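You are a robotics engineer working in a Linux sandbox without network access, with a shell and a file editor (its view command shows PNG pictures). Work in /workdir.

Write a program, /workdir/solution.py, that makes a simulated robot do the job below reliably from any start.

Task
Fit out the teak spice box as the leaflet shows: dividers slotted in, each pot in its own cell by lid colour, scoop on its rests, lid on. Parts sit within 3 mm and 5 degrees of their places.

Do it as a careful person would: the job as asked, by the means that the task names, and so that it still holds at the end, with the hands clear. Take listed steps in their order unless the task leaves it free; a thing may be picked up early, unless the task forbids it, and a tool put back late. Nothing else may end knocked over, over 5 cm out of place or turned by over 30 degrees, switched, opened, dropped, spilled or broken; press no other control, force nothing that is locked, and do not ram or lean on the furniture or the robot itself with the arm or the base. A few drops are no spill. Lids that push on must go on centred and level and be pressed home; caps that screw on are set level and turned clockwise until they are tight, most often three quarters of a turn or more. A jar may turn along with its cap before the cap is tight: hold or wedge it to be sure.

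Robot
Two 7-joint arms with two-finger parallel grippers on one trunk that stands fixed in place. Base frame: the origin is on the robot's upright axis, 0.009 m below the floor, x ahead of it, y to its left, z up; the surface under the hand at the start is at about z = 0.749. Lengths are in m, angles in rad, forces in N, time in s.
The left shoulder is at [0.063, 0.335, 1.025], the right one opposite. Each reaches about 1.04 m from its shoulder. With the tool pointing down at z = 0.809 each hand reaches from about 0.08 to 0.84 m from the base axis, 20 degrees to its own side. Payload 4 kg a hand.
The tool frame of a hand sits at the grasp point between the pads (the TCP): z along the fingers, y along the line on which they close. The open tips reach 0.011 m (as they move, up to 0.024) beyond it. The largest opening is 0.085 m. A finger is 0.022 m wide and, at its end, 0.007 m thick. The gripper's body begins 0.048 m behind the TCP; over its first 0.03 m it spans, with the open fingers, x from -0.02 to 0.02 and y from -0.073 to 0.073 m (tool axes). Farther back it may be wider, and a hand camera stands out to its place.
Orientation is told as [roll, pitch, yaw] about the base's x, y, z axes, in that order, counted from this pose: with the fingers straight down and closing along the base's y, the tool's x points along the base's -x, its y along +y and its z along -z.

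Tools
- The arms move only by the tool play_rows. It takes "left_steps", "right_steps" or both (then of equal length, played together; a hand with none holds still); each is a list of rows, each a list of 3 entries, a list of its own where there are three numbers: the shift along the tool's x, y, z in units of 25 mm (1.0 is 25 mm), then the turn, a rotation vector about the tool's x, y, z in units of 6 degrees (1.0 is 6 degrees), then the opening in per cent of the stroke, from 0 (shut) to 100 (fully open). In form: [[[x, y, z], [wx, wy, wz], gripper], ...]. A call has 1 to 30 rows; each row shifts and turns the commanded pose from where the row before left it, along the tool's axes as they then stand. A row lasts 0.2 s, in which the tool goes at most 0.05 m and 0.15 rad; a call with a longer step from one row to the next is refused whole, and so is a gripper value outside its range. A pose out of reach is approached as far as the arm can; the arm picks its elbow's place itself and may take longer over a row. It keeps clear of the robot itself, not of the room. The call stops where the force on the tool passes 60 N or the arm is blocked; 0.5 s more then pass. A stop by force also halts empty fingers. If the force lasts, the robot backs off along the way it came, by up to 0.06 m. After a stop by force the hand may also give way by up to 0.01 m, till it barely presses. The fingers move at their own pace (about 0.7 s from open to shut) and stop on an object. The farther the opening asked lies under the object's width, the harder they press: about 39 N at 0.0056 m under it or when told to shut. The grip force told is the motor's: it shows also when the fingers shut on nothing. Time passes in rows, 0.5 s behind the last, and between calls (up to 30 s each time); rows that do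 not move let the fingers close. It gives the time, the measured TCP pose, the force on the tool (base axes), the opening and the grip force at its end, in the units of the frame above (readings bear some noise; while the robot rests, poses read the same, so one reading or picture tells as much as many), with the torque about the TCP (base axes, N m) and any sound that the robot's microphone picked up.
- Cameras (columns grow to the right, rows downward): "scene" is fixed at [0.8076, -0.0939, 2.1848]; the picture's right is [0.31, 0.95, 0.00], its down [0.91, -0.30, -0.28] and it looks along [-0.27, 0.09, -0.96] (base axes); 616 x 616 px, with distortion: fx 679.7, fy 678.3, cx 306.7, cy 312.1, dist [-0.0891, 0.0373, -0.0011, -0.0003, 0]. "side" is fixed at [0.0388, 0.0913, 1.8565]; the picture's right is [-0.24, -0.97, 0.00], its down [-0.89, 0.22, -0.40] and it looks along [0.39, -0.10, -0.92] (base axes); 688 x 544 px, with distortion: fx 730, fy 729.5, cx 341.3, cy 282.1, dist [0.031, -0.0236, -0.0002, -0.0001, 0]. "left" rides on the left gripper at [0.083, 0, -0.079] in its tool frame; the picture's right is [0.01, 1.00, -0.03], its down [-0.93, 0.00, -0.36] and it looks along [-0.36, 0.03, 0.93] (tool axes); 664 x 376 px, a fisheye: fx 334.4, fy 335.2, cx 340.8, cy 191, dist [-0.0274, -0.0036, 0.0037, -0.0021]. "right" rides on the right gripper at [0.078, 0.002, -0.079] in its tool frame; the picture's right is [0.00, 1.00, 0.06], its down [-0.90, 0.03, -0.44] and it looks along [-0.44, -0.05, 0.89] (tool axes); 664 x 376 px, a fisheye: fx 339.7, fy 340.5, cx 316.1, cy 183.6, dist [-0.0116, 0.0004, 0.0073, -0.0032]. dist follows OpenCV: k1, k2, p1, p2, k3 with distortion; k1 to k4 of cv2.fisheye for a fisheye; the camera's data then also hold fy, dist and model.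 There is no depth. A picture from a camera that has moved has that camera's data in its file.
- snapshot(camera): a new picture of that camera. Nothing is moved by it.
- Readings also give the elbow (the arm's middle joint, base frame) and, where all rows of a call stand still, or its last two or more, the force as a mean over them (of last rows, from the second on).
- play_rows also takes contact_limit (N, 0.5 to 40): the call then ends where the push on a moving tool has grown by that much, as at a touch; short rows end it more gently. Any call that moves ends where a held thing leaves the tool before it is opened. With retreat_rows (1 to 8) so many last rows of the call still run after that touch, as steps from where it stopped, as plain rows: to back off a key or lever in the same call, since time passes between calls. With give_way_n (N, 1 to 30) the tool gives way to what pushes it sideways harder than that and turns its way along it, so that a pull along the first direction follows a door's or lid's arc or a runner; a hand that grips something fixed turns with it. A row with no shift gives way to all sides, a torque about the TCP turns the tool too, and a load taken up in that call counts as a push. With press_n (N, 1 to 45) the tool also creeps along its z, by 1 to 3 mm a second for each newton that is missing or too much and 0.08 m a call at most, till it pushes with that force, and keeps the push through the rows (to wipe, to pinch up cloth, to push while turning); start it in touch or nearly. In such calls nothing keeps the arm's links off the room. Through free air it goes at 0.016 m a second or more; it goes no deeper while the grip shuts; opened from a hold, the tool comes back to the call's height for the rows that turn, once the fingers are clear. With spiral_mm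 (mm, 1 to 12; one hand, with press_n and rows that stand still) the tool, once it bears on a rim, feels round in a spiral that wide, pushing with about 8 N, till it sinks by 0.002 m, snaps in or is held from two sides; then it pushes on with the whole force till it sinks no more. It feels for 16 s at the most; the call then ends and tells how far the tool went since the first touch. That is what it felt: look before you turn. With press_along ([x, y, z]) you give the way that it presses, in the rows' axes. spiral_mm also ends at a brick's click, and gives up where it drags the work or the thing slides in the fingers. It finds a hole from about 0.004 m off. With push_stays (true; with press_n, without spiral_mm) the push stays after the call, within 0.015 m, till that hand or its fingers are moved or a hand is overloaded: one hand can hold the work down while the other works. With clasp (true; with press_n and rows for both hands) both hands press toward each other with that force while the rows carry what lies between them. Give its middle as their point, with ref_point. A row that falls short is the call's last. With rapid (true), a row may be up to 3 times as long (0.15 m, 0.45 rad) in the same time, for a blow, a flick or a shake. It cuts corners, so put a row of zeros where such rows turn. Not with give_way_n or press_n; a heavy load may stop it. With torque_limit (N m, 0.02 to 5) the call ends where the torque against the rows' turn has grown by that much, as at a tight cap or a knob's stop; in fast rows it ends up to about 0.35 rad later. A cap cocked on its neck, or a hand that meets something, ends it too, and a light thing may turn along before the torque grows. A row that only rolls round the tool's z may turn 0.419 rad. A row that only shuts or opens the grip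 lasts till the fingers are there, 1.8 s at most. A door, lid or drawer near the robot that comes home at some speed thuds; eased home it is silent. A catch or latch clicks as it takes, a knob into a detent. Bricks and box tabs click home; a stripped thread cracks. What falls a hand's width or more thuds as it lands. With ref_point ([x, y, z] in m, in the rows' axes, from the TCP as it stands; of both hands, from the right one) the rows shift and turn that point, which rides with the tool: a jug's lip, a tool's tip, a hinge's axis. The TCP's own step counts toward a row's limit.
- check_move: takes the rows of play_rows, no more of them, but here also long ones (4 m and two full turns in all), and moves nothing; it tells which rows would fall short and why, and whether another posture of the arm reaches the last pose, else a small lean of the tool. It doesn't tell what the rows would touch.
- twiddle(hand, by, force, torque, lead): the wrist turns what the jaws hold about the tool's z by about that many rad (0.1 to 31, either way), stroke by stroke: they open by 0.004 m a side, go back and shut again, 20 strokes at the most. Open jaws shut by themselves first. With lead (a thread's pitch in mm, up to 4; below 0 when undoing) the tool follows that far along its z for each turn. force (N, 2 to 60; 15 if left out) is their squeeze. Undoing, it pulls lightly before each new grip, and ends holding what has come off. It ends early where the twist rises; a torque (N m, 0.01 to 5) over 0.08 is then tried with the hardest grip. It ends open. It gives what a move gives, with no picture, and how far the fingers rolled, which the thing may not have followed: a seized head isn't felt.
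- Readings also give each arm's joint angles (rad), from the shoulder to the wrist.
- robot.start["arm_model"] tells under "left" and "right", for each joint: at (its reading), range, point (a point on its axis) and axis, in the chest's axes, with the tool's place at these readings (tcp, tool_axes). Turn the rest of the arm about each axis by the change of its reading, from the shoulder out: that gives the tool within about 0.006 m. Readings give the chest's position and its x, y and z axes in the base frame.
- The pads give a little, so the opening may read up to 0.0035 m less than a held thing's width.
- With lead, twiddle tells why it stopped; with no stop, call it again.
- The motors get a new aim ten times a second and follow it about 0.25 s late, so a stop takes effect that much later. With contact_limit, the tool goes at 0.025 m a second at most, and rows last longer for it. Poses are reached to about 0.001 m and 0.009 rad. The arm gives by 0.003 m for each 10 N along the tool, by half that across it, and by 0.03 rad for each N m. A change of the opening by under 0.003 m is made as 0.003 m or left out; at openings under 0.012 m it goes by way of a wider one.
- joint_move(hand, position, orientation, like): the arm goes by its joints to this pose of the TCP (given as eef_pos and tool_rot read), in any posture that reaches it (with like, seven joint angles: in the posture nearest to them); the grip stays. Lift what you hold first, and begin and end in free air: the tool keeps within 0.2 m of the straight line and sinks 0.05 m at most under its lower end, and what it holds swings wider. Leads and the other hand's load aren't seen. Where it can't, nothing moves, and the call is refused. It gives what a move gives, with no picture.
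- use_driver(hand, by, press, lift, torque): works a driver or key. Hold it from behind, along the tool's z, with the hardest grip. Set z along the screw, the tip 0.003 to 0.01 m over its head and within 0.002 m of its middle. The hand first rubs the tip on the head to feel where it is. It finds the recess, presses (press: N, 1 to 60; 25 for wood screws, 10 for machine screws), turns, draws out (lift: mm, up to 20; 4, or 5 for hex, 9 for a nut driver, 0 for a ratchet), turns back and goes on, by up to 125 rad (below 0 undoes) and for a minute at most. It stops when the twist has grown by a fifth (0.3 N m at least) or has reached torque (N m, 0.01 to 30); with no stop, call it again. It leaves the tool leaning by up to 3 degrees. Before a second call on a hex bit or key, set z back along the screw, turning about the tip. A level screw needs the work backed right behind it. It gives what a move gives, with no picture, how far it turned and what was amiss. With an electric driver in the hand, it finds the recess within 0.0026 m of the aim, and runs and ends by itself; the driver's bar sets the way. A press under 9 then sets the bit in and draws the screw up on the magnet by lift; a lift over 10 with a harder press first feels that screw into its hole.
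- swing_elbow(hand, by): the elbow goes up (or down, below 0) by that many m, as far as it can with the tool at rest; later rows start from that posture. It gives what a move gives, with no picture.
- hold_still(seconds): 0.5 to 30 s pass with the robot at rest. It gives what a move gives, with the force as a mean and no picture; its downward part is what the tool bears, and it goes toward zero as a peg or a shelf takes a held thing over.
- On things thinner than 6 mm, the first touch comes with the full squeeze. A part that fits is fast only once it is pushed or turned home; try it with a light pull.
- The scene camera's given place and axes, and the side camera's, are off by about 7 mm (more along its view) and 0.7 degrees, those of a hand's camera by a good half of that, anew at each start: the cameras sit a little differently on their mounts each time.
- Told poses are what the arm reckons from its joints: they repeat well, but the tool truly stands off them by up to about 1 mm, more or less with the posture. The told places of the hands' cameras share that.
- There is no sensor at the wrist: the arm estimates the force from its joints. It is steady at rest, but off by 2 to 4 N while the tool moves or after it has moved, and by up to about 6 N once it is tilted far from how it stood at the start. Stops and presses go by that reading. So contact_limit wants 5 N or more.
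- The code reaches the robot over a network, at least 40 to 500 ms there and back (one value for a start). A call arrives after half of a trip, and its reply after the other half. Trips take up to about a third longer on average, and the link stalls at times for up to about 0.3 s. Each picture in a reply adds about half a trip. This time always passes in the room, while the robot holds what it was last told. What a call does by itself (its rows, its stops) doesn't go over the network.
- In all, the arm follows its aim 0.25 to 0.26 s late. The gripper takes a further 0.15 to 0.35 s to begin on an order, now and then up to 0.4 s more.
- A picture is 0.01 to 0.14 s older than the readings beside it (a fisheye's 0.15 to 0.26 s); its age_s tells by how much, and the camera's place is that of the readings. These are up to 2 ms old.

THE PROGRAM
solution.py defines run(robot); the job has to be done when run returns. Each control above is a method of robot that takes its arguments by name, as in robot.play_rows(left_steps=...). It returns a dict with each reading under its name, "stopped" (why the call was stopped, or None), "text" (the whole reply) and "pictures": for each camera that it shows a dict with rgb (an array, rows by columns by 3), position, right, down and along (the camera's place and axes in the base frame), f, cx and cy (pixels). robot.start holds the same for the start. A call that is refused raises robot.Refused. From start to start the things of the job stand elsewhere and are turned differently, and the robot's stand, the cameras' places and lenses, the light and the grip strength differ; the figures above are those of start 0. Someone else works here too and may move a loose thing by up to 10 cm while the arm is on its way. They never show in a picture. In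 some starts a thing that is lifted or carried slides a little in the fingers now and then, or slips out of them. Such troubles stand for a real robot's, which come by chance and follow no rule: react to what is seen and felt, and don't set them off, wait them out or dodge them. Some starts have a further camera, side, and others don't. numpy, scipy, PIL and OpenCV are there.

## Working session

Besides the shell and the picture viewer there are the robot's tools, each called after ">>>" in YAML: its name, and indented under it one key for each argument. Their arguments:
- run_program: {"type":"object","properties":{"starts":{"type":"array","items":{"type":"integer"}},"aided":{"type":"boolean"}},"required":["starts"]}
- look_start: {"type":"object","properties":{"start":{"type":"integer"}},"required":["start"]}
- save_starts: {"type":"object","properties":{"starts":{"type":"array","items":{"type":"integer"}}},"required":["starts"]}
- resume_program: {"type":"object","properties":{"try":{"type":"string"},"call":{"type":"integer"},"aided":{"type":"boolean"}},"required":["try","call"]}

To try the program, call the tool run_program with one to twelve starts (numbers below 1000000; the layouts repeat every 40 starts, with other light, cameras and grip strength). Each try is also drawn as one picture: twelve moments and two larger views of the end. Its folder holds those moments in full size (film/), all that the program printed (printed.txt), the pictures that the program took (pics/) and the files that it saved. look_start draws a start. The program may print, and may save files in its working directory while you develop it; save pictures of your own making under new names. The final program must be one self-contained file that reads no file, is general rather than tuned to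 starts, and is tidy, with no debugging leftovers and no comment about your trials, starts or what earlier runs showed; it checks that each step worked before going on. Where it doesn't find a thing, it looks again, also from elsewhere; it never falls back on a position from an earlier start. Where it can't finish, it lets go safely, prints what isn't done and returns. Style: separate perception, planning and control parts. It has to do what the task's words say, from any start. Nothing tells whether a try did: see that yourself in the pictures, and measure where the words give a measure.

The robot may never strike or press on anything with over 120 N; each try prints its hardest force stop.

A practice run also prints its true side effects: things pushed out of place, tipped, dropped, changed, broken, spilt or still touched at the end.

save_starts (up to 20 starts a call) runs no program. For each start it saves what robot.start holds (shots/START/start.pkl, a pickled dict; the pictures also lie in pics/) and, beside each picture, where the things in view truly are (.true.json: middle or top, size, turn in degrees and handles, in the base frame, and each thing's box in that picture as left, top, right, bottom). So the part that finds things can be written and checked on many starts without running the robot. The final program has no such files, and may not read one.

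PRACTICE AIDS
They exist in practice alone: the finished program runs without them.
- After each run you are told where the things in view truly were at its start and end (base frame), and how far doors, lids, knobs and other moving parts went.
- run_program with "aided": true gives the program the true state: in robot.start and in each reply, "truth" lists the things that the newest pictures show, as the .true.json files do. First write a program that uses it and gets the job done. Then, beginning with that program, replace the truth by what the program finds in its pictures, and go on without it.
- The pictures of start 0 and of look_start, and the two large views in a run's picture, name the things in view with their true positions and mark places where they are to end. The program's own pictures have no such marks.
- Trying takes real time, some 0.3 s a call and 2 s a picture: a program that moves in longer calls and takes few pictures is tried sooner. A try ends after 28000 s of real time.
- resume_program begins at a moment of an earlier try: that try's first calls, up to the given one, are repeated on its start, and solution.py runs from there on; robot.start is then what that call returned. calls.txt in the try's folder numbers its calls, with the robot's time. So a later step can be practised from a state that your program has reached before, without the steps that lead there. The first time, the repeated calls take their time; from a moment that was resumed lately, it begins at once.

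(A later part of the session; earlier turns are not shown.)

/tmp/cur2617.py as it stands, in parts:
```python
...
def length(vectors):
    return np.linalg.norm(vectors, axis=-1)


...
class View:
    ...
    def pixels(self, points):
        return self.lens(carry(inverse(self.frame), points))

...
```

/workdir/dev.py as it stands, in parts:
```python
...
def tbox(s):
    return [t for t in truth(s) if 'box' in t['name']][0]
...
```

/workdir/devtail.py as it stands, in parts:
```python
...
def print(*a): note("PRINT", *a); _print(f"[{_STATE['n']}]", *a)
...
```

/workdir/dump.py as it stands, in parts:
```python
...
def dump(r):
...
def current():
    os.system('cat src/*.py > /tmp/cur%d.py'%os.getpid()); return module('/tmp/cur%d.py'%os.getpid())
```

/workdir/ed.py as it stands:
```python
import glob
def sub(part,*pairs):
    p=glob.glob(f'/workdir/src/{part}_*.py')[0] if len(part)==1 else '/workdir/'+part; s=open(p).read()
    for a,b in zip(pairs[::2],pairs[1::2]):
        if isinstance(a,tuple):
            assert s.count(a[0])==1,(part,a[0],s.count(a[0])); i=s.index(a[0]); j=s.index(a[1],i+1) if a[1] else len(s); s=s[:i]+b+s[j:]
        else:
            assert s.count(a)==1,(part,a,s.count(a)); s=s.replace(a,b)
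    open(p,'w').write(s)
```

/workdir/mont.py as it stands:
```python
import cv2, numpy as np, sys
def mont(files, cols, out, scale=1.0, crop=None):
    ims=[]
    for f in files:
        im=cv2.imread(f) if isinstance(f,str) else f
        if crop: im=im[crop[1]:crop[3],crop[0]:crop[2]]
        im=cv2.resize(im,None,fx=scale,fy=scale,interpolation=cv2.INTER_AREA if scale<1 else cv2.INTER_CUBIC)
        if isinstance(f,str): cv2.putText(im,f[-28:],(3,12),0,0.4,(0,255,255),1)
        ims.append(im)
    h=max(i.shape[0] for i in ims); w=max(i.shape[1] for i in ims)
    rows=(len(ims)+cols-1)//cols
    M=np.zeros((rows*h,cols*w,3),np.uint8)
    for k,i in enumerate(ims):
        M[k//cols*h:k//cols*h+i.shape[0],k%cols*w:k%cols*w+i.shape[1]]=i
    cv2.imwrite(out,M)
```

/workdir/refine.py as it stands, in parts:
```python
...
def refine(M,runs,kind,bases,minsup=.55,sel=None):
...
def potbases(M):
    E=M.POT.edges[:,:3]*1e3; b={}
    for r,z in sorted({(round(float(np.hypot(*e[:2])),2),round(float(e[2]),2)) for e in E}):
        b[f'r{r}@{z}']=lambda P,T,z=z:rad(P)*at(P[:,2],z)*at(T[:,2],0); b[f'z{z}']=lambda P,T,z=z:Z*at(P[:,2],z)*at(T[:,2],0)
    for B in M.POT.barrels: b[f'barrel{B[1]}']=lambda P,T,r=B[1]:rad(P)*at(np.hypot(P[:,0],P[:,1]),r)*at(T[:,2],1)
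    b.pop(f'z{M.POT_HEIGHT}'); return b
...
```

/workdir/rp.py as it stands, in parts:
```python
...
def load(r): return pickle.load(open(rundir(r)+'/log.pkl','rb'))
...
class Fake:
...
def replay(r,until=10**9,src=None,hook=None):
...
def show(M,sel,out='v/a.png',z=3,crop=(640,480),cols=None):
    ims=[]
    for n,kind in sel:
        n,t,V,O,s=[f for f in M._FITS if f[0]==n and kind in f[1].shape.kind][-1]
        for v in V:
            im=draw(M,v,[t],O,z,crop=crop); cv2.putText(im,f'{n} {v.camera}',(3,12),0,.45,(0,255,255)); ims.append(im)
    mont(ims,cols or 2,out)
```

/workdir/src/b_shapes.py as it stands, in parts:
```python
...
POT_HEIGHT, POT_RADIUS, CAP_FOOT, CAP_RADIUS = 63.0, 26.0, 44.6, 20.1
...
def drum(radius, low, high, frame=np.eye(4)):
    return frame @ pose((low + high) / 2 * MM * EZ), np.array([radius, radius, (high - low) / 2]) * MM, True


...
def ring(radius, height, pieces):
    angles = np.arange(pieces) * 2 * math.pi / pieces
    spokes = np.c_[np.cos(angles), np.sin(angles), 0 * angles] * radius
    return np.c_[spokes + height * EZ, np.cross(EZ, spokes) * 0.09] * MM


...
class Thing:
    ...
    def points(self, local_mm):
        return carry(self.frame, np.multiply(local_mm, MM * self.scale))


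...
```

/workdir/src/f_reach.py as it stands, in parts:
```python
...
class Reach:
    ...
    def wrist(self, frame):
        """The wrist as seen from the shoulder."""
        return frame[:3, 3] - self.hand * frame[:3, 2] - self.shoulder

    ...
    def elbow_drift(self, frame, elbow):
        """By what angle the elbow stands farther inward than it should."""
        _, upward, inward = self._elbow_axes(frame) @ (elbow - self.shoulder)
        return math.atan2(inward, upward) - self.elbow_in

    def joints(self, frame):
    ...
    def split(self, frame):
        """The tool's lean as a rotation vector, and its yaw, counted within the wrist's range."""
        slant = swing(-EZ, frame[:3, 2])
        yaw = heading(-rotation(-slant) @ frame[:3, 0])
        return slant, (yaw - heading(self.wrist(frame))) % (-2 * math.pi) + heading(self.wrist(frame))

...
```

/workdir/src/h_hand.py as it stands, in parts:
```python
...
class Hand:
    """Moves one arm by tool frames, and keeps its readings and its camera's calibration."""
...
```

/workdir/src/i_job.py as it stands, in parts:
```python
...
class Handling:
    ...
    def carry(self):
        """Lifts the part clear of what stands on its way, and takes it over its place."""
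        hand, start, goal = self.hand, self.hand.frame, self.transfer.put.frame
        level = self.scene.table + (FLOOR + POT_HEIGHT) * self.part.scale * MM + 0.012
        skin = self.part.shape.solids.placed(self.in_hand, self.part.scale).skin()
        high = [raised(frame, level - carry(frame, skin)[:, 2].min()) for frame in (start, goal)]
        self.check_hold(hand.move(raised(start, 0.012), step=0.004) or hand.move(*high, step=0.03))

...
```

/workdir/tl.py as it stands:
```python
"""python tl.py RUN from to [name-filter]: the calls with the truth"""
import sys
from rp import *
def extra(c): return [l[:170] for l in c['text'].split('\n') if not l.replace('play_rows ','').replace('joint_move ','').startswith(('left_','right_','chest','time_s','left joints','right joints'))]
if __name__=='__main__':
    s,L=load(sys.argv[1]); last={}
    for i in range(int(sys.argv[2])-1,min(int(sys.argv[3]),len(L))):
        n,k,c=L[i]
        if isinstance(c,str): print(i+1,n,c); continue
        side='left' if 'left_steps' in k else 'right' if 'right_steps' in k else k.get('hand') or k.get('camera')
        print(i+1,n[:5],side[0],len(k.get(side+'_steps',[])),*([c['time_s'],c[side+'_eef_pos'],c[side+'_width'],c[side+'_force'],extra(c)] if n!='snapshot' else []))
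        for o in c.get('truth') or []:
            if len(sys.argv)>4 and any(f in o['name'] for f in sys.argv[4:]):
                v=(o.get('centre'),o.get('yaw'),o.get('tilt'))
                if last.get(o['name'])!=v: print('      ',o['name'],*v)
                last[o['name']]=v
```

```bash
cd /workdir && python tl.py 009/1 246 257 "black" "spice box" | cut -c1-200; sed -n '/===== black pot/,/PRINT/p' runs/009_start1/notes.txt | grep fit | cut -c1-150|head -8; python tl.py 009/1 266 270 | cut -c1-200; python - <<'E'
from rp import *
s,L=load('009/1')
for i in (250,251,252,267,268,269): print(L[i-1][2].get('left_joint angles'))
print([ (o['name'],o['centre'],o.get('yaw')) for o in L[250][2]['truth'] if 'divider' in o['name']])
E
```

```text
246 snaps r 0
       teak spice box [0.672, -0.076, 0.772] -91.0 0
247 snaps l 0
248 play_ l 4 644.0 [0.7448, -0.043, 0.9088] 0.04 [0.0, 0.0, -0.7] []
249 snaps r 0
250 snaps l 0
251 play_ l 4 646.8 [0.7457, -0.0419, 0.9092] 0.04 [0.3, 0.5, -1.0] []
252 play_ l 27 650.7 [0.744, -0.0433, 0.8618] 0.04 [-0.9, 0.7, -0.6] ["stopped in row 15 (left hand): the force on the tool changed by as much as was asked; the commanded pose now lies on the row's li
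253 play_ l 8 653.1 [0.7457, -0.0417, 0.91] 0.04 [0.6, 0.0, -2.4] []
254 snaps r 0
255 snaps l 0
256 play_ l 4 655.9 [0.7442, -0.0425, 0.9077] 0.04 [0.8, 1.1, -1.5] []
257 play_ l 27 659.6 [0.7443, -0.0423, 0.8636] 0.04 [-0.5, 0.7, -0.1] ["stopped in row 14 (left hand): the force on the tool changed by as much as was asked; the commanded pose now lies on the row's l
[247 641s]    fit box sup 0.74 0.67/69 0.76/117 moved [ 0.61  0.3  -0.02  0.01  0.   -0.01]
[247 641s]    fit pot sup 0.55 0.58/58 0.28/11 moved [-1.48  1.43 -1.2   1.59  1.69  0.12]
[250 644s]    fit box sup 0.73 0.66/79 0.76/119 moved [ 0.09 -0.1   0.29  0.    0.    0.03]
[250 644s]    fit pot sup 0.56 0.57/56 0.33/9 moved [0.   0.01 0.08 0.27 0.01 0.05]
[255 653s]    fit box sup 0.73 0.69/79 0.75/118 moved [-0.2   0.15  0.09  0.01  0.01 -0.02]
[255 653s]    fit pot sup 0.57 0.63/52 0.15/8 moved [-1.03  0.72  0.9   0.9   1.32  0.  ]
[260 662s]    fit box sup 0.72 0.64/79 0.76/118 moved [ 0.21 -0.32 -0.1  -0.    0.    0.  ]
[260 662s]    fit pot sup 0.57 0.61/52 0.28/10 moved [ 0.08 -0.26 -0.22  0.04 -0.06  0.01]
266 play_ l 2 687.6 [0.6115, 0.3754, 0.8329] 0.058 [-0.4, 0.5, -1.1] []
267 play_ l 7 689.9 [0.611, 0.3749, 0.8635] 0.058 [0.9, 1.3, -1.2] []
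268 play_ l 4 691.5 [0.611, 0.3758, 0.9021] 0.058 [-0.1, 1.3, -2.0] []
269 play_ l 17 694.1 [0.5495, 0.3817, 0.9518] 0.0848 [1.0, 1.7, -1.1] ['the left forearm leant on something, up to 19 N', 'stops so far: 1', 'stopped in row 9 (left hand): the arm was blocked; the com
270 snaps l 0
None
[0.705, 1.042, 0.702, 0.787, -0.744, 1.091, 0.358]
[0.717, 1.077, 0.667, 0.869, -0.754, 0.977, 0.394]
[0.449, 0.684, 0.78, 1.772, -0.759, 0.648, 0.443]
[0.497, 0.641, 0.864, 1.724, -0.7, 0.749, 0.393]
[0.351, 0.33, 0.682, 1.96, -0.641, 0.611, 0.998]
[('short divider', [0.687, -0.138, 0.775], 179.0), ('short divider', [0.688, -0.076, 0.775], 179.0), ('short divider', [0.689, -0.015, 0.775], 179.0), ('long divider', [0.72, -0.077, 0.775], 89.0), ('long divider', [0.657, -0.075, 0.775], -91.0)]
```

```bash
cd /workdir && cat dev.py mont.py; python - <<'E'
import cv2,glob
from mont import mont
ims=[]
for s in (1,26):
    for c in ('scene','side'):
        f=glob.glob(f'shots/{s}/pics/*{c}.png')
        if f: ims.append(cv2.imread(f[0]))
mont(ims,2,'v/a.png')
E
```

```text
import json,glob,pickle,math
import numpy as np, cv2
from mont import mont
def truth(s):
    th={}
    for f in sorted(glob.glob(f'/workdir/shots/{s}/pics/*.true.json')):
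        for t in json.load(open(f))['things']:
            th[(t['name'],tuple(t['centre']))]=t
    return list(th.values())
def start(s): return pickle.load(open(f'/workdir/shots/{s}/start.pkl','rb'))
def tbox(s):
    return [t for t in truth(s) if 'box' in t['name']][0]
def loadpic(f):
    f=f.rsplit('.',1)[0]
    p=json.load(open(f+'.json')); p['rgb']=cv2.imread(f+'.png')[...,::-1].copy(); return p
import cv2, numpy as np, sys
def mont(files, cols, out, scale=1.0, crop=None):
    ims=[]
    for f in files:
        im=cv2.imread(f) if isinstance(f,str) else f
        if crop: im=im[crop[1]:crop[3],crop[0]:crop[2]]
        im=cv2.resize(im,None,fx=scale,fy=scale,interpolation=cv2.INTER_AREA if scale<1 else cv2.INTER_CUBIC)
        if isinstance(f,str): cv2.putText(im,f[-28:],(3,12),0,0.4,(0,255,255),1)
        ims.append(im)
    h=max(i.shape[0] for i in ims); w=max(i.shape[1] for i in ims)
    rows=(len(ims)+cols-1)//cols
    M=np.zeros((rows*h,cols*w,3),np.uint8)
    for k,i in enumerate(ims):
        M[k//cols*h:k//cols*h+i.shape[0],k%cols*w:k%cols*w+i.shape[1]]=i
    cv2.imwrite(out,M)
```

View /workdir/v/a.png

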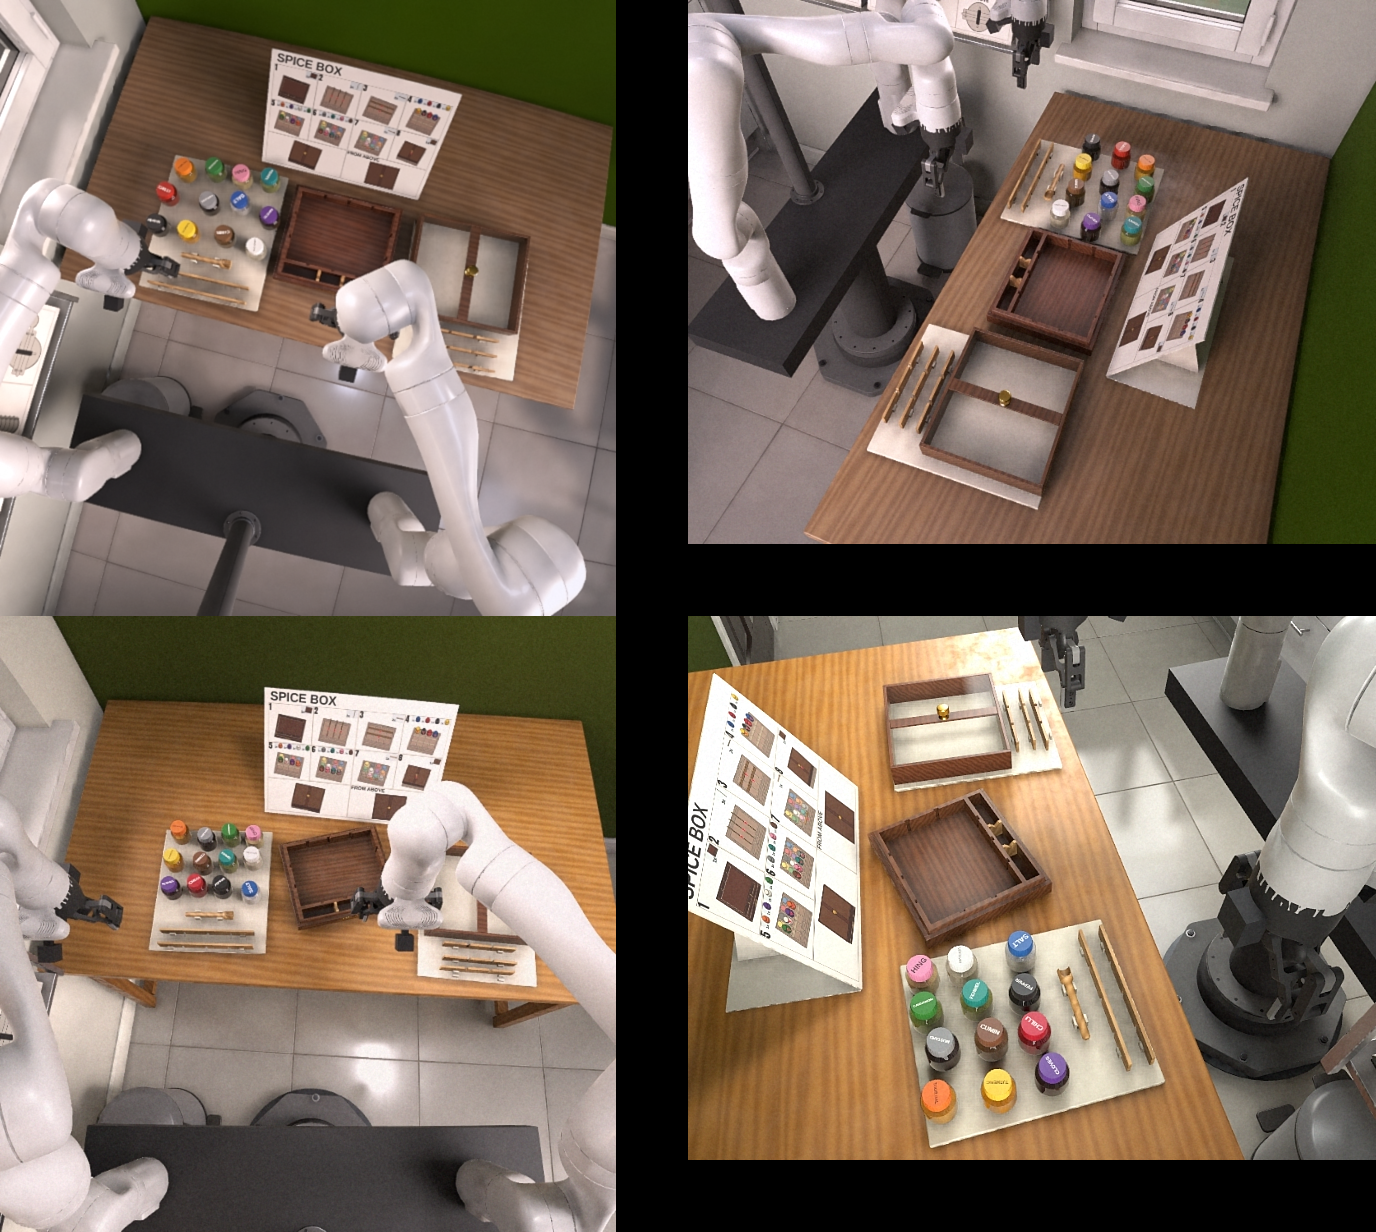

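```bash
cd /workdir && cat kin.py; python - <<'E'
from rp import *
from dev import tbox
from scipy.spatial.transform import Rotation
np.set_printoptions(precision=3,suppress=True,linewidth=200)
for d in sorted(glob.glob('runs/*/log.pkl')):
    try: s,L=load(d[:-8])
    except Exception as e: print(d,e); continue
    n=int(d.split('start')[1].split('/')[0]); b=np.array(tbox(n)['centre']); k0=0
    for i,(nm,k,c) in enumerate(L):
        if isinstance(c,str) or 'left_elbow' not in c: continue
        if 'leant' in c['text'] or 'outside' in c['text']:
            R=Rotation.from_euler('xyz',c['left_tool_rot']).as_matrix()@np.diag([-1,1,-1.])
            w=np.array(c['left_eef_pos'])-R[:,2]*0.33
            k0+=1
            if k0<5: print(d[5:-8],i+1,'box',b[:2],'elbow',np.array(c['left_elbow'])-b*[1,1,0],'wrist',w-b*[1,1,0],[l[:60] for l in c['text'].split('\n') if 'leant' in l])
E
```

```text
from rp import *
exec(open('src/a_geometry.py').read())
np.set_printoptions(precision=2,suppress=True,linewidth=170)
class Arm:
    def __init__(s,st,side):
        m=st['arm_model'][side]; s.at=np.array(m['at']); s.P=np.array(m['point']); s.A=unit(np.array(m['axis'])); s.tcp=np.array(m['tcp']); s.R=np.array(m['tool_axes']); s.c=np.array(st['chest position'])
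        s.R=Rotation.from_euler('xyz',st[side+'_tool_rot']).as_matrix()@np.diag([-1,1,-1.])
    def fk(s,q):
        T=pose(s.c);P=[];A=[]
        for p,a,d in zip(s.P,s.A,q-s.at):
            P.append(carry(T,p));A.append(T[:3,:3]@a); R=rotation(a*d); T=T@pose(p-R@p,R)
        T=T@pose(s.tcp,s.R);P=np.array(P);A=np.array(A)
        return T,np.r_[np.cross(A,T[:3,3]-P).T,A.T],P
    def swing(s,q):
        P=s.fk(q)[2]; w=unit(P[5]-P[1]); up=unit(EZ-w*w[2]); sd=np.cross(w,up); e=P[3]-P[1]; return math.atan2(e@sd,e@up)/DEG
    def rows(s,q,rows,W=np.ones(7)):
        T=s.fk(q)[0]; q=q.copy()
        for sh,tu,g in rows:
            T=T@pose(np.array(sh)*.025,rotation(np.array(tu)*6*DEG))
            for k in (.34,.5,1,1):
                F,J,_=s.fk(q); q+=W*(np.linalg.pinv(J*W)@difference(T,F))*k
        return q
if __name__=='__main__':
  for r in ('008/0',):
    st,log=load(r); a=Arm(st,'left'); q=np.array(st['left_joint angles']); t=0
    for i,(n,k,c) in enumerate(log):
        if 'left_joint angles' not in c: continue
        q1=np.array(c['left_joint angles'])
        if n=='joint_move': print(i+1,n,k['hand'],round(c['time_s']-t,1),np.array(k['like']),c[k['hand']+'_joint angles'],round(a.swing(q1)))
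        if 'left_steps' in k and (len(k['left_steps'])>9) and i<172:
            p=a.rows(q,k['left_steps']); print(i+1,len(k['left_steps']),q1,'swing %.1f -> %.1f pred %.1f'%(a.swing(q),a.swing(q1),a.swing(p)))
        q=q1; t=c['time_s']
runs/003_start0/log.pkl too many values to unpack (expected 2)
runs/005_start0/log.pkl too many values to unpack (expected 2)
runs/006_start1/log.pkl too many values to unpack (expected 2)
runs/006_start2/log.pkl too many values to unpack (expected 2)
runs/006_start26/log.pkl too many values to unpack (expected 2)
runs/006_start29/log.pkl too many values to unpack (expected 2)
008_start1 109 box [ 0.672 -0.076] elbow [-0.429  0.421  1.403] wrist [-0.16   0.427  1.26 ] ['the left upper arm leant on something, up to 19 N']
008_start1 121 box [ 0.672 -0.076] elbow [-0.448  0.424  1.412] wrist [-0.167  0.353  1.312] ['the left upper arm leant on something, up to 75 N']
008_start1 123 box [ 0.672 -0.076] elbow [-0.445  0.424  1.411] wrist [-0.169  0.38   1.289] ['the left upper arm leant on something, up to 69 N']
008_start2 42 box [ 0.456 -0.001] elbow [-0.439  0.469  1.42 ] wrist [-0.156  0.383  1.346] ['the left upper arm leant on something, up to 78 N']
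008_start2 46 box [ 0.456 -0.001] elbow [-0.522  0.472  1.401] wrist [-0.287  0.289  1.331] ['the left upper arm leant on something, up to 93 N']
008_start2 157 box [ 0.456 -0.001] elbow [-0.42   0.473  1.42 ] wrist [-0.243  0.27   1.277] ['the left upper arm leant on something, up to 30 N']
008_start2 159 box [ 0.456 -0.001] elbow [-0.49   0.472  1.41 ] wrist [-0.219  0.339  1.355] ['the left upper arm leant on something, up to 26 N']
009_start1 269 box [ 0.672 -0.076] elbow [-0.478  0.364  1.421] wrist [-0.256  0.471  1.253] ['the left forearm leant on something, up to 19 N']
009_start1 271 box [ 0.672 -0.076] elbow [-0.377  0.334  1.366] wrist [-0.092  0.454  1.353] ['the left forearm leant on something, up to 6 N']
009_start1 315 box [ 0.672 -0.076] elbow [-0.488  0.389  1.427] wrist [-0.259  0.469  1.254] ['the left forearm leant on something, up to 28 N']
009_start1 316 box [ 0.672 -0.076] elbow [-0.488  0.377  1.426] wrist [-0.262  0.466  1.254] ['the left forearm leant on something, up to 54 N']
009_start2 185 box [ 0.456 -0.001] elbow [-0.176  0.512  1.335] wrist [-0.178  0.214  1.24 ] ['the left forearm leant on something, up to 19 N']
009_start2 186 box [ 0.456 -0.001] elbow [-0.165  0.523  1.32 ] wrist [-0.111  0.221  1.252] ['the left upper arm leant on something, up to 64 N']
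009_start2 187 box [ 0.456 -0.001] elbow [-0.173  0.516  1.33 ] wrist [-0.103  0.217  1.268] ['the left upper arm leant on something, up to 58 N']
009_start2 190 box [ 0.456 -0.001] elbow [-0.176  0.524  1.328] wrist [-0.107  0.221  1.276] ['the left forearm leant on something, up to 37 N']
```

```bash
cd /workdir && python - <<'E'
from rp import *
M=replay('009/1',256)
show(M,[(247,'pot'),(255,'pot')],z=3,crop=(640,480))
E
python tl.py 009/1 236 262 "pepper" "black" | grep '^   ' | head; python - <<'E'
from rp import *
s,L=load('009/1')
for i in (247,252,257): print([(o['name'],o['centre'],o['tilt']) for o in L[i-1][2]['truth'] if o['centre'][2]>0.8 and 'lea' not in o['name']])
E
```

```text
       pepper pot [0.616, 0.376, 0.79] -90.0 0
       pepper pot [0.616, 0.375, 0.79] -90.0 0
       pepper pot [0.616, 0.376, 0.801] -90.0 0
       pepper pot [0.751, -0.046, 0.863] -136.0 2
       pepper pot [0.75, -0.047, 0.864] -136.0 2
       pepper pot [0.751, -0.048, 0.865] -136.0 4
       pepper pot [0.752, -0.047, 0.865] -136.0 5
       pepper pot [0.751, -0.048, 0.818] -135.0 5
       pepper pot [0.752, -0.047, 0.866] -135.0 4
       pepper pot [0.752, -0.048, 0.864] -135.0 6
[('pepper pot', [0.75, -0.047, 0.864], 2)]
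[('pepper pot', [0.751, -0.048, 0.818], 5)]
[('pepper pot', [0.752, -0.048, 0.82], 6)]
```

View /workdir/v/a.png

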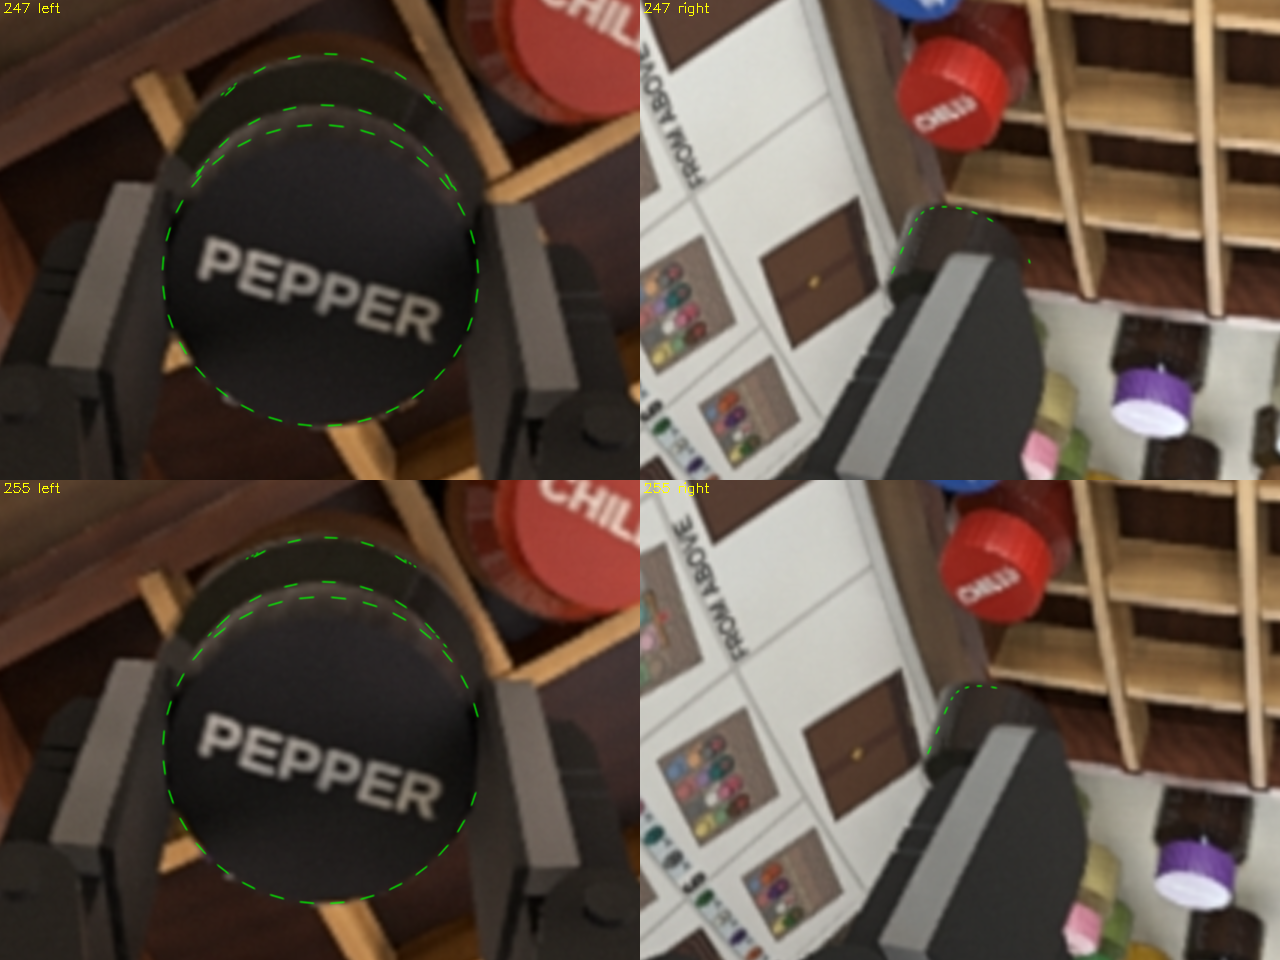

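```bash
cd /workdir && cat dump.py refine.py; python - <<'E'
from rp import *
M=replay('009/5')
F=[f for f in M._FITS if f[1].shape.kind=='pot' and len(f[2])==2]
ims=[];seen=set()
for n,t,V,O,s in F:
    if t.label in seen: continue
    seen.add(t.label)
    if len(seen)%2: continue
    for v in V:
        z=2 if v.camera=='left' else 5
        im=cv2.resize(v.rgb[...,::-1].astype(np.uint8),None,fx=z,fy=z,interpolation=cv2.INTER_CUBIC)
        c=v.pixels(t.points((0,0,38)))*z
        im=cv2.getRectSubPix(im,(340,340),tuple(map(float,c))); im=(255*(im/255)**.75).astype(np.uint8)
        cv2.putText(im,f'{n} {t.label}',(3,12),0,.45,(0,255,255)); ims.append(im)
mont(ims,4,'v/a.png')
E
```

```text
from rp import *
def dump(r):
    f=rundir(r)+'/fits.pkl'
    if not os.path.exists(f):
        M=replay(r); ids={}; VV=[]
        def tv(v):
            if id(v) not in ids: ids[id(v)]=len(VV); VV.append({**v.__dict__,'rgb':cv2.imencode('.png',v.rgb.astype(np.uint8))[1],'blockers':v.blockers.items})
            return ids[id(v)]
        tt=lambda t:(t.shape.kind,t.frame,t.scale)
        pickle.dump(([(n,tt(t),[tv(v) for v in V],[tt(o) for o in O],s) for n,t,V,O,s in M._FITS],VV),open(f,'wb'))
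    return pickle.load(open(f,'rb'))
def fits(M,r,kind,sel=lambda n,s,V:True):
    F,VV=dump(r); S={s.kind:s for s in (M.BOX,M.POT,M.SCOOP,M.LID,M.LEAFLET,M.SHORT,M.LONG)}
    def mv(i):
        v=M.View.__new__(M.View); v.__dict__.update(VV[i]); v.rgb=cv2.imdecode(v.rgb,1).astype(np.float32); v.blockers=M.Solids(v.blockers); return v
    mt=lambda t:M.Thing(S[t[0]],t[1],t[2])
    for n,t,V,O,s in F:
        if kind in t[0] and sel(n,s,V): yield n,mt(t),[mv(i) for i in V],[mt(o) for o in O]
def current():
    os.system('cat src/*.py > /tmp/cur%d.py'%os.getpid()); return module('/tmp/cur%d.py'%os.getpid())
from dump import *
np.set_printoptions(precision=2,suppress=True,linewidth=170)
def refine(M,runs,kind,bases,minsup=.55,sel=None):
    MM=1e-3; names=list(bases)+['bias']; H=np.eye(len(names))*.1; g=np.zeros(len(names)); cnt=0; sup=[]; hit={k:[] for k in bases}
    for r in runs:
        for n,t,V,O in fits(M,r,kind,sel or (lambda n,s,V:s>minsup and len(V)>1)):
            plays=[M.Play([t],1,1)]+[M.Play([v],.4,.07) for v in V]
            m=M.fit([t],V,plays,O,reach=5); m=M.Match([t],V,plays,O,4); K=[]; sup.append(m.support(t))
            for tr in m.traces:
                P=M.carry(M.inverse(t.frame),tr.points)/t.scale/MM; T=M.unit(tr.extents@t.frame[:3,:3]); pull=tr.slopes[:,:3]*t.scale
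                c=tr.view.pixels(tr.points); nn=M.unit(tr.view.pixels(tr.points+tr.extents)-c)[:,::-1]*[1,-1]
                a,b=[tr.view.colours(c+nn*e).sum(-1)+10 for e in(2,-2)]
                K.append(np.c_[np.array([(pull*f(P,T)).sum(1) for f in bases.values()]).T,(a-b)/(a+b)])
                for k,f in bases.items(): hit[k]+=list(m._agreement(tr,m.change,.8).max(1)[M.length(f(P,T))>0])
            if not K: continue
            K=np.vstack(K); ag=m._agreement(m,m.change,1.5); w=ag.max(1)/m.blur**4/.25; res=m.offsets[np.arange(len(ag)),ag.argmax(1)]; J=m.slopes
            A=np.linalg.inv((J.T*w)@J+np.eye(J.shape[1])); B=(K.T*w)@J
            H+=(K.T*w)@K-B@A@B.T; g+=(K.T*w)@res-B@A@((J.T*w)@res); cnt+=1
    C=np.linalg.inv(H); x=C@g
    print(kind,cnt,'sup',np.percentile(sup,[0,10,50]),' '.join(f'{k} {v:+.2f}({np.mean(hit.get(k,[0])):.2f})' for k,v,s in zip(names,x,np.sqrt(np.diag(C)))))
at=lambda v,x:(np.abs(v-x)<.05)[:,None]
rad=lambda P:P*[1,1,0]/np.hypot(P[:,0],P[:,1])[:,None]
X,Y,Z=np.eye(3)
def potbases(M):
    E=M.POT.edges[:,:3]*1e3; b={}
    for r,z in sorted({(round(float(np.hypot(*e[:2])),2),round(float(e[2]),2)) for e in E}):
        b[f'r{r}@{z}']=lambda P,T,z=z:rad(P)*at(P[:,2],z)*at(T[:,2],0); b[f'z{z}']=lambda P,T,z=z:Z*at(P[:,2],z)*at(T[:,2],0)
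    for B in M.POT.barrels: b[f'barrel{B[1]}']=lambda P,T,r=B[1]:rad(P)*at(np.hypot(P[:,0],P[:,1]),r)*at(T[:,2],1)
    b.pop(f'z{M.POT_HEIGHT}'); return b
def planes(sh):
    b={}; E=sh.edges*1e3
    for ax in range(3):
        for v in sorted({round(float(abs(e[ax]) if ax<2 else e[ax]),2) for e in E if e[3+ax]==0}):
            b[f'{"xyz"[ax]}{v}']=lambda P,T,ax=ax,v=v:np.eye(3)[ax]*(np.sign(P[:,ax:ax+1]) if ax<2 else 1)*at(np.abs(P[:,ax]),v)*at(T[:,ax],0)
    return b
if __name__=='__main__':
    runs=sys.argv[2:]
    for r in runs: dump(r)
    M=current()
    for k in sys.argv[1].split(','):
        if k=='pot': b=potbases(M)
        else:
            b=planes(getattr(M,k.upper())); b.pop(max((q for q in b if q[0]=='z' and q!='z45.2'),key=lambda q:float(q[1:])))
        refine(M,runs,k,b,.5 if k in('pot','box') else .68)
```

View /workdir/v/a.png

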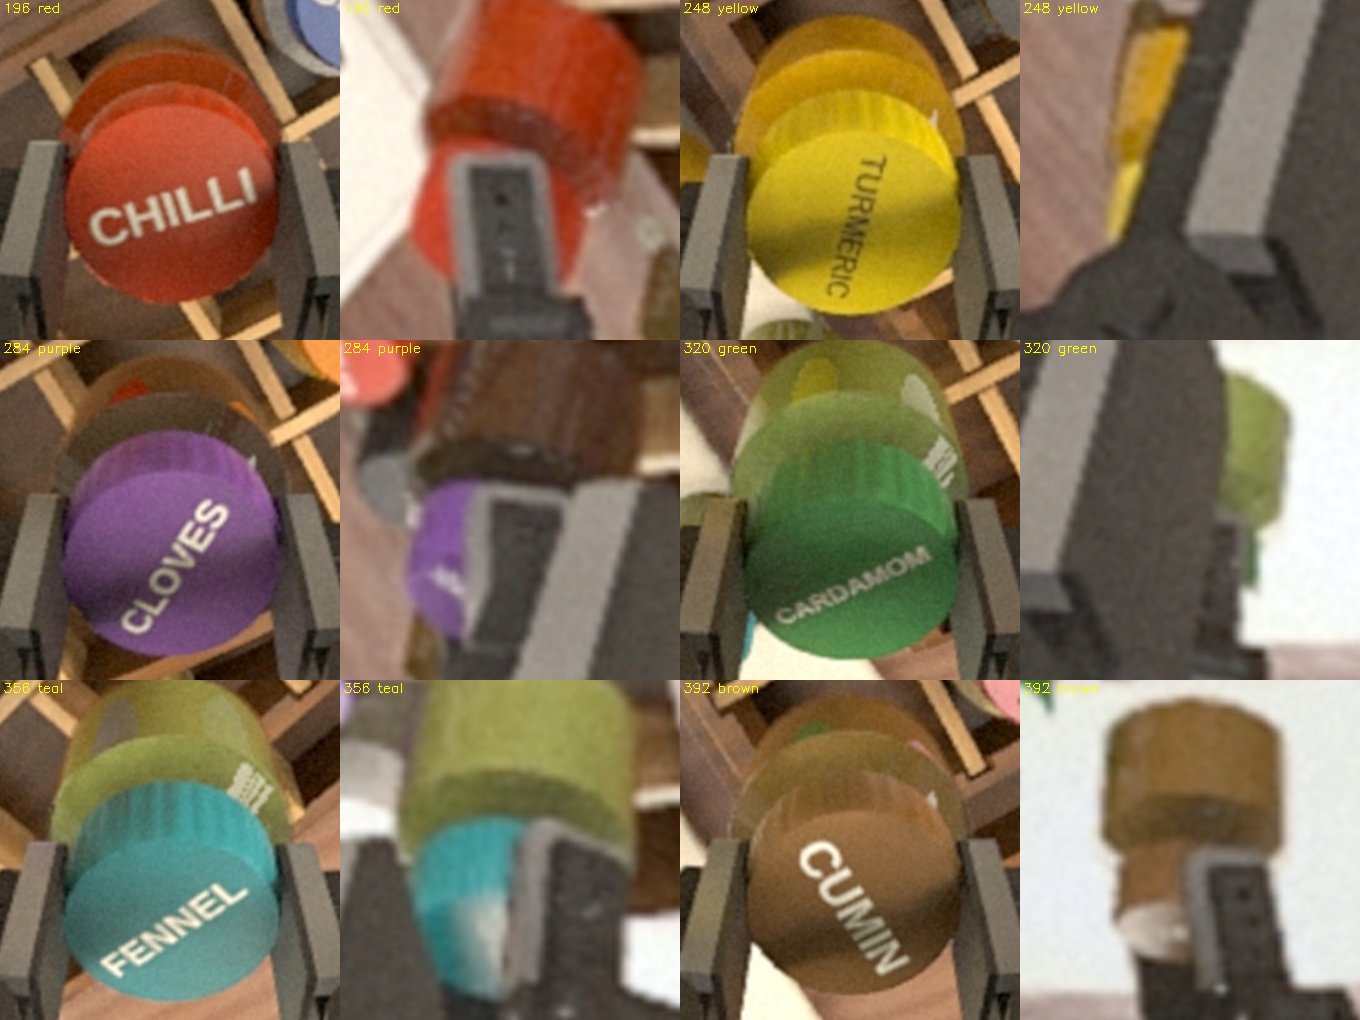

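```bash
cd /workdir && (python -c "
from dump import *
dump('009/4')" & python -c "
from dump import *
dump('009/5')"; wait); python - <<'E'
from ed import sub
sub('b','ring(CAP_RADIUS, CAP_FOOT, 24), ring(25.2, 3, 24)]','ring(CAP_RADIUS, CAP_FOOT, 24), ring(25.8, 35, 28), ring(25.2, 3, 24)]',
 'drum(CAP_RADIUS, 36, POT_HEIGHT), drum(25.3, 2.5, 36)','drum(CAP_RADIUS, 35, POT_HEIGHT), drum(25.3, 2.5, 35)')
E
python - <<'E'
from refine import *
M=current()
refine(M,['009/4','009/5'],'pot',potbases(M),sel=lambda n,s,V:s>.5 and len(V)==4)
refine(M,['009/4','009/5'],'pot',potbases(M),sel=lambda n,s,V:s>.5 and len(V)==2)
E
```

```text
pot 58 sup [0.7  0.73 0.79] r19.5@63.0 -0.02(0.83) r20.1@44.6 +0.16(0.77) z44.6 +0.41(0.77) r25.2@3.0 +0.14(0.76) z3.0 +0.07(0.76) r25.8@35.0 -0.08(0.78) z35.0 +0.35(0.78) barrel20.1 -0.09(0.80) barrel25.5 -0.16(0.80) bias +0.15(0.00)
pot 49 sup [0.55 0.62 0.7 ] r19.5@63.0 +0.01(0.77) r20.1@44.6 +0.30(0.67) z44.6 +0.41(0.67) r25.2@3.0 +0.10(0.72) z3.0 +0.29(0.72) r25.8@35.0 -0.19(0.61) z35.0 +0.28(0.61) barrel20.1 +0.22(0.69) barrel25.5 -0.05(0.76) bias +0.40(0.00)
```

```bash
cd /workdir && python - <<'E'
from dump import *
np.set_printoptions(precision=3,suppress=True,linewidth=200)
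M=current()
def skel(h):
    f=h.frame; w=h.reach.shoulder+h.reach.wrist(f); P=[h.reach.shoulder,h.elbow,w,f[:3,3],M.carry(f,[.08,0,-.09])]
    return np.vstack([np.linspace(a,b,9) for a,b in zip(P,P[1:])])
for r in ('009/0','009/2','009/3','009/4','009/5','009/1','009/26'):
    F=Fake(r); rd=dict(F.start); H=[M.Hand(F,s,rd) for s in('left','right')]; mn=(9,0); k=0; last=0
    for i,(n,kw,c) in enumerate(F.log):
        if isinstance(c,str) or n=='snapshot': continue
        rd.update(c); A,B=map(skel,H); D=M.length(A[:,None]-B); ij=np.unravel_index(D.argmin(),D.shape)
        t=[l for l in c['text'].split('\n') if 'out of reach' in l]
        if t:
            if abs(D.min()-last)>.01 and k<4: print(r,i+1,round(D.min(),3),np.array(ij)/9,t[0][58:150]); k+=1
            last=D.min()
        else: mn=min(mn,(round(D.min(),3),i+1,tuple(np.round(np.array(ij)/9,1))))
    print(r,'min free',mn)
print(H[0].reach.hand,H[0].reach.upper,H[0].reach.fore,H[0].reach.limits,H[0].reach.nearest)
E
```

```text
009/0 78 0.101 [1.889 0.444] row 18 (row 18: the arm would meet the other arm; short by 0.013 m and 0.035 rad)
009/0 min free (np.float64(0.12), 139, (np.float64(1.3), np.float64(2.6)))
009/2 80 0.099 [1.889 0.444] row 18 (row 18: the arm would meet the robot's body; short by 0.02 m and 0.052 rad)
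009/2 135 0.124 [1.889 2.556] row 15 (row 15: joint 1 at its end (1 is at the shoulder); short by 0.015 m and 0.0 rad)
009/2 299 0.148 [3.889 2.889] row 15 (row 15: joint 1 at its end (1 is at the shoulder); short by 0.02 m and 0.0 rad)
009/2 381 0.145 [3.889 2.889] row 17 (row 17: joint 1 at its end (1 is at the shoulder); short by 0.003 m and 0.0 rad)
009/2 min free (np.float64(0.159), 82, (np.float64(1.9), np.float64(0.3)))
009/3 161 0.108 [1.889 2.556] row 11 (row 11: the arm would meet the other arm; short by 0.012 m and 0.0 rad)
009/3 min free (np.float64(0.1), 138, (np.float64(1.4), np.float64(2.4)))
009/4 min free (np.float64(0.135), 331, (np.float64(3.8), np.float64(2.9)))
009/5 min free (np.float64(0.137), 343, (np.float64(2.6), np.float64(2.9)))
009/1 138 0.246 [2.889 3.889] row 11 (row 11: joint 7 at its end (1 is at the shoulder); short by 0.011 m and 0.087 rad)
009/1 min free (np.float64(0.131), 4, (np.float64(1.9), np.float64(1.9)))
009/26 min free (np.float64(0.152), 228, (np.float64(1.8), np.float64(2.9)))
0.3095003231016084 0.4207819506585329 0.3144362574513314 [3.054 2.199 3.054 2.531 3.054 2.042 3.054] 0.25523789862859136
```

```bash
cd /workdir && python - <<'E'
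from dump import *
np.set_printoptions(precision=2,suppress=True,linewidth=200)
M=current()
for r in ('009/1','009/4'):
    F=Fake(r); rd=dict(F.start); H={s:M.Hand(F,s,rd) for s in('left','right')}; out=[]
    for i,(n,kw,c) in enumerate(F.log[:(175 if r=='009/1' else 430)]):
        if isinstance(c,str) or n=='snapshot': continue
        t0=rd['time_s']; rd.update(c)
        side='left' if 'left_steps' in kw else 'right' if 'right_steps' in kw else kw.get('hand'); h=H[side]
        d=h.reach.elbow_drift(h.frame,h.elbow)/M.DEG
        if r=='009/1' and 133<i+1<141: print(i+1,n,side,round(h.reach.split(h.frame)[1]/M.DEG),round(d),np.array(c[side+'_joint angles']),h.reach.joints(h.frame))
        if 'contact_limit' in kw: out.append(f"{side[0]}{kw['contact_limit']}:{d:.0f}/{h.reach.split(h.frame)[1]/M.DEG:.0f}/{c[side+'_joint angles'][6]:.1f}")
        if n=='joint_move': out.append(f'J{c["time_s"]-t0:.0f}')
    print(r,' '.join(out))
E
grep -E "fit (pot|short|long)" runs/009_start{4,5,3}/notes.txt | python -c "
import sys,re,numpy as np
for l in sys.stdin:
    v=np.array(l.split('moved [')[1].strip(']\n').split(),float)
    if np.abs(v[:3]).max()>1.8 or np.abs(v[3:]).max()>1.5: print(l.strip()[9:150])
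" | head -30
```

```text
134 play_rows right -91 -25 [ 0.02  1.11 -0.47  0.84  0.1   1.15  1.29] [ 0.19  1.07  0.    0.85 -0.36  1.17  1.49]
135 play_rows right -91 -25 [ 0.03  1.08 -0.47  0.79  0.09  1.23  1.28] [ 0.19  1.03 -0.    0.8  -0.34  1.25  1.46]
138 play_rows left -337 82 [ 1.2   1.15  2.23  1.56 -1.48  1.85 -3.06] [ 1.19  0.38  1.    1.53 -0.4   0.92  2.59]
139 play_rows left -337 82 [ 1.2   1.15  2.23  1.56 -1.48  1.85 -3.06] [ 1.19  0.38  1.    1.53 -0.4   0.92  2.59]
140 joint_move left -180 -3 [ 0.7   0.3   0.93  1.19 -0.42  0.82  0.21] [ 0.71  0.34  0.96  1.16 -0.47  0.82  0.22]
009/1 J12 J13 J2 J2 r7:13/-269/-0.9 r8:4/-181/-0.3 r7:19/-269/-1.2 r8:5/-181/-0.4 r7:19/-269/-1.2 r8:5/-181/-0.5 r7:-19/-90/0.7 J18 r8:-25/-91/1.3 J10 J2 l7:-8/-270/1.1 l8:13/-91/-1.5 J3 l7:-35/-195/1.1
009/4 J12 J6 J2 J2 r7:19/-265/-1.0 r8:8/-172/-0.2 r7:26/-265/-1.2 r8:10/-172/-0.3 r7:27/-265/-1.2 r8:12/-172/-0.4 l7:22/-98/-0.8 l8:-6/-262/1.2 l7:-15/-269/1.9 l8:-6/-262/1.1 l7:-32/-195/0.9 l8:-6/-216/0.7 l7:-3/-180/0.7 l8:6/-202/0.2 l7:-8/-180/0.8 l8:5/-202/0.3 J3 J2 l7:-4/-180/0.2 l8:-7/-202/0.3 l7:-5/-180/0.2 l8:-11/-217/0.3 l7:-7/-180/0.5 l8:-11/-217/0.3 l7:-12/-195/0.5 l8:-7/-202/0.1 l7:-4/-180/0.2 l8:-10/-202/0.2 l7:-5/-180/0.3 l8:-9/-217/0.2 l7:-7/-165/0.3 l8:-12/-217/0.2 l7:-11/-195/0.4 l8:-18/-217/0.5 J3 l7:10/-195/0.3 l8:7/-202/0.3 J3 J3 J3 J3 J3
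start4/notes.txt:[126 334s]    fit long divider sup 0.81 0.77/25 0.80/66 moved [ 0.38 -1.86  3.5  -4.16  0.13  0.06]
start4/notes.txt:[171 431s]    fit pot sup 0.74 0.67/34 0.74/44 moved [-1.41  2.72  0.57  2.81  1.23  0.52]
start5/notes.txt:[132 300s]    fit long divider sup 0.83 0.83/23 0.80/66 moved [-0.02 -0.83  3.26 -5.16 -0.76  0.16]
start5/notes.txt:[214 460s]    fit pot sup 0.55 0.55/63 0.52/33 moved [ 1.45 -0.7  -1.76 -0.41 -1.6   0.03]
start3/notes.txt:[113 249s]    fit short divider sup 0.78 0.76/30 0.75/45 moved [-2.58 -0.28 -5.25  0.5   7.01 -0.19]
```

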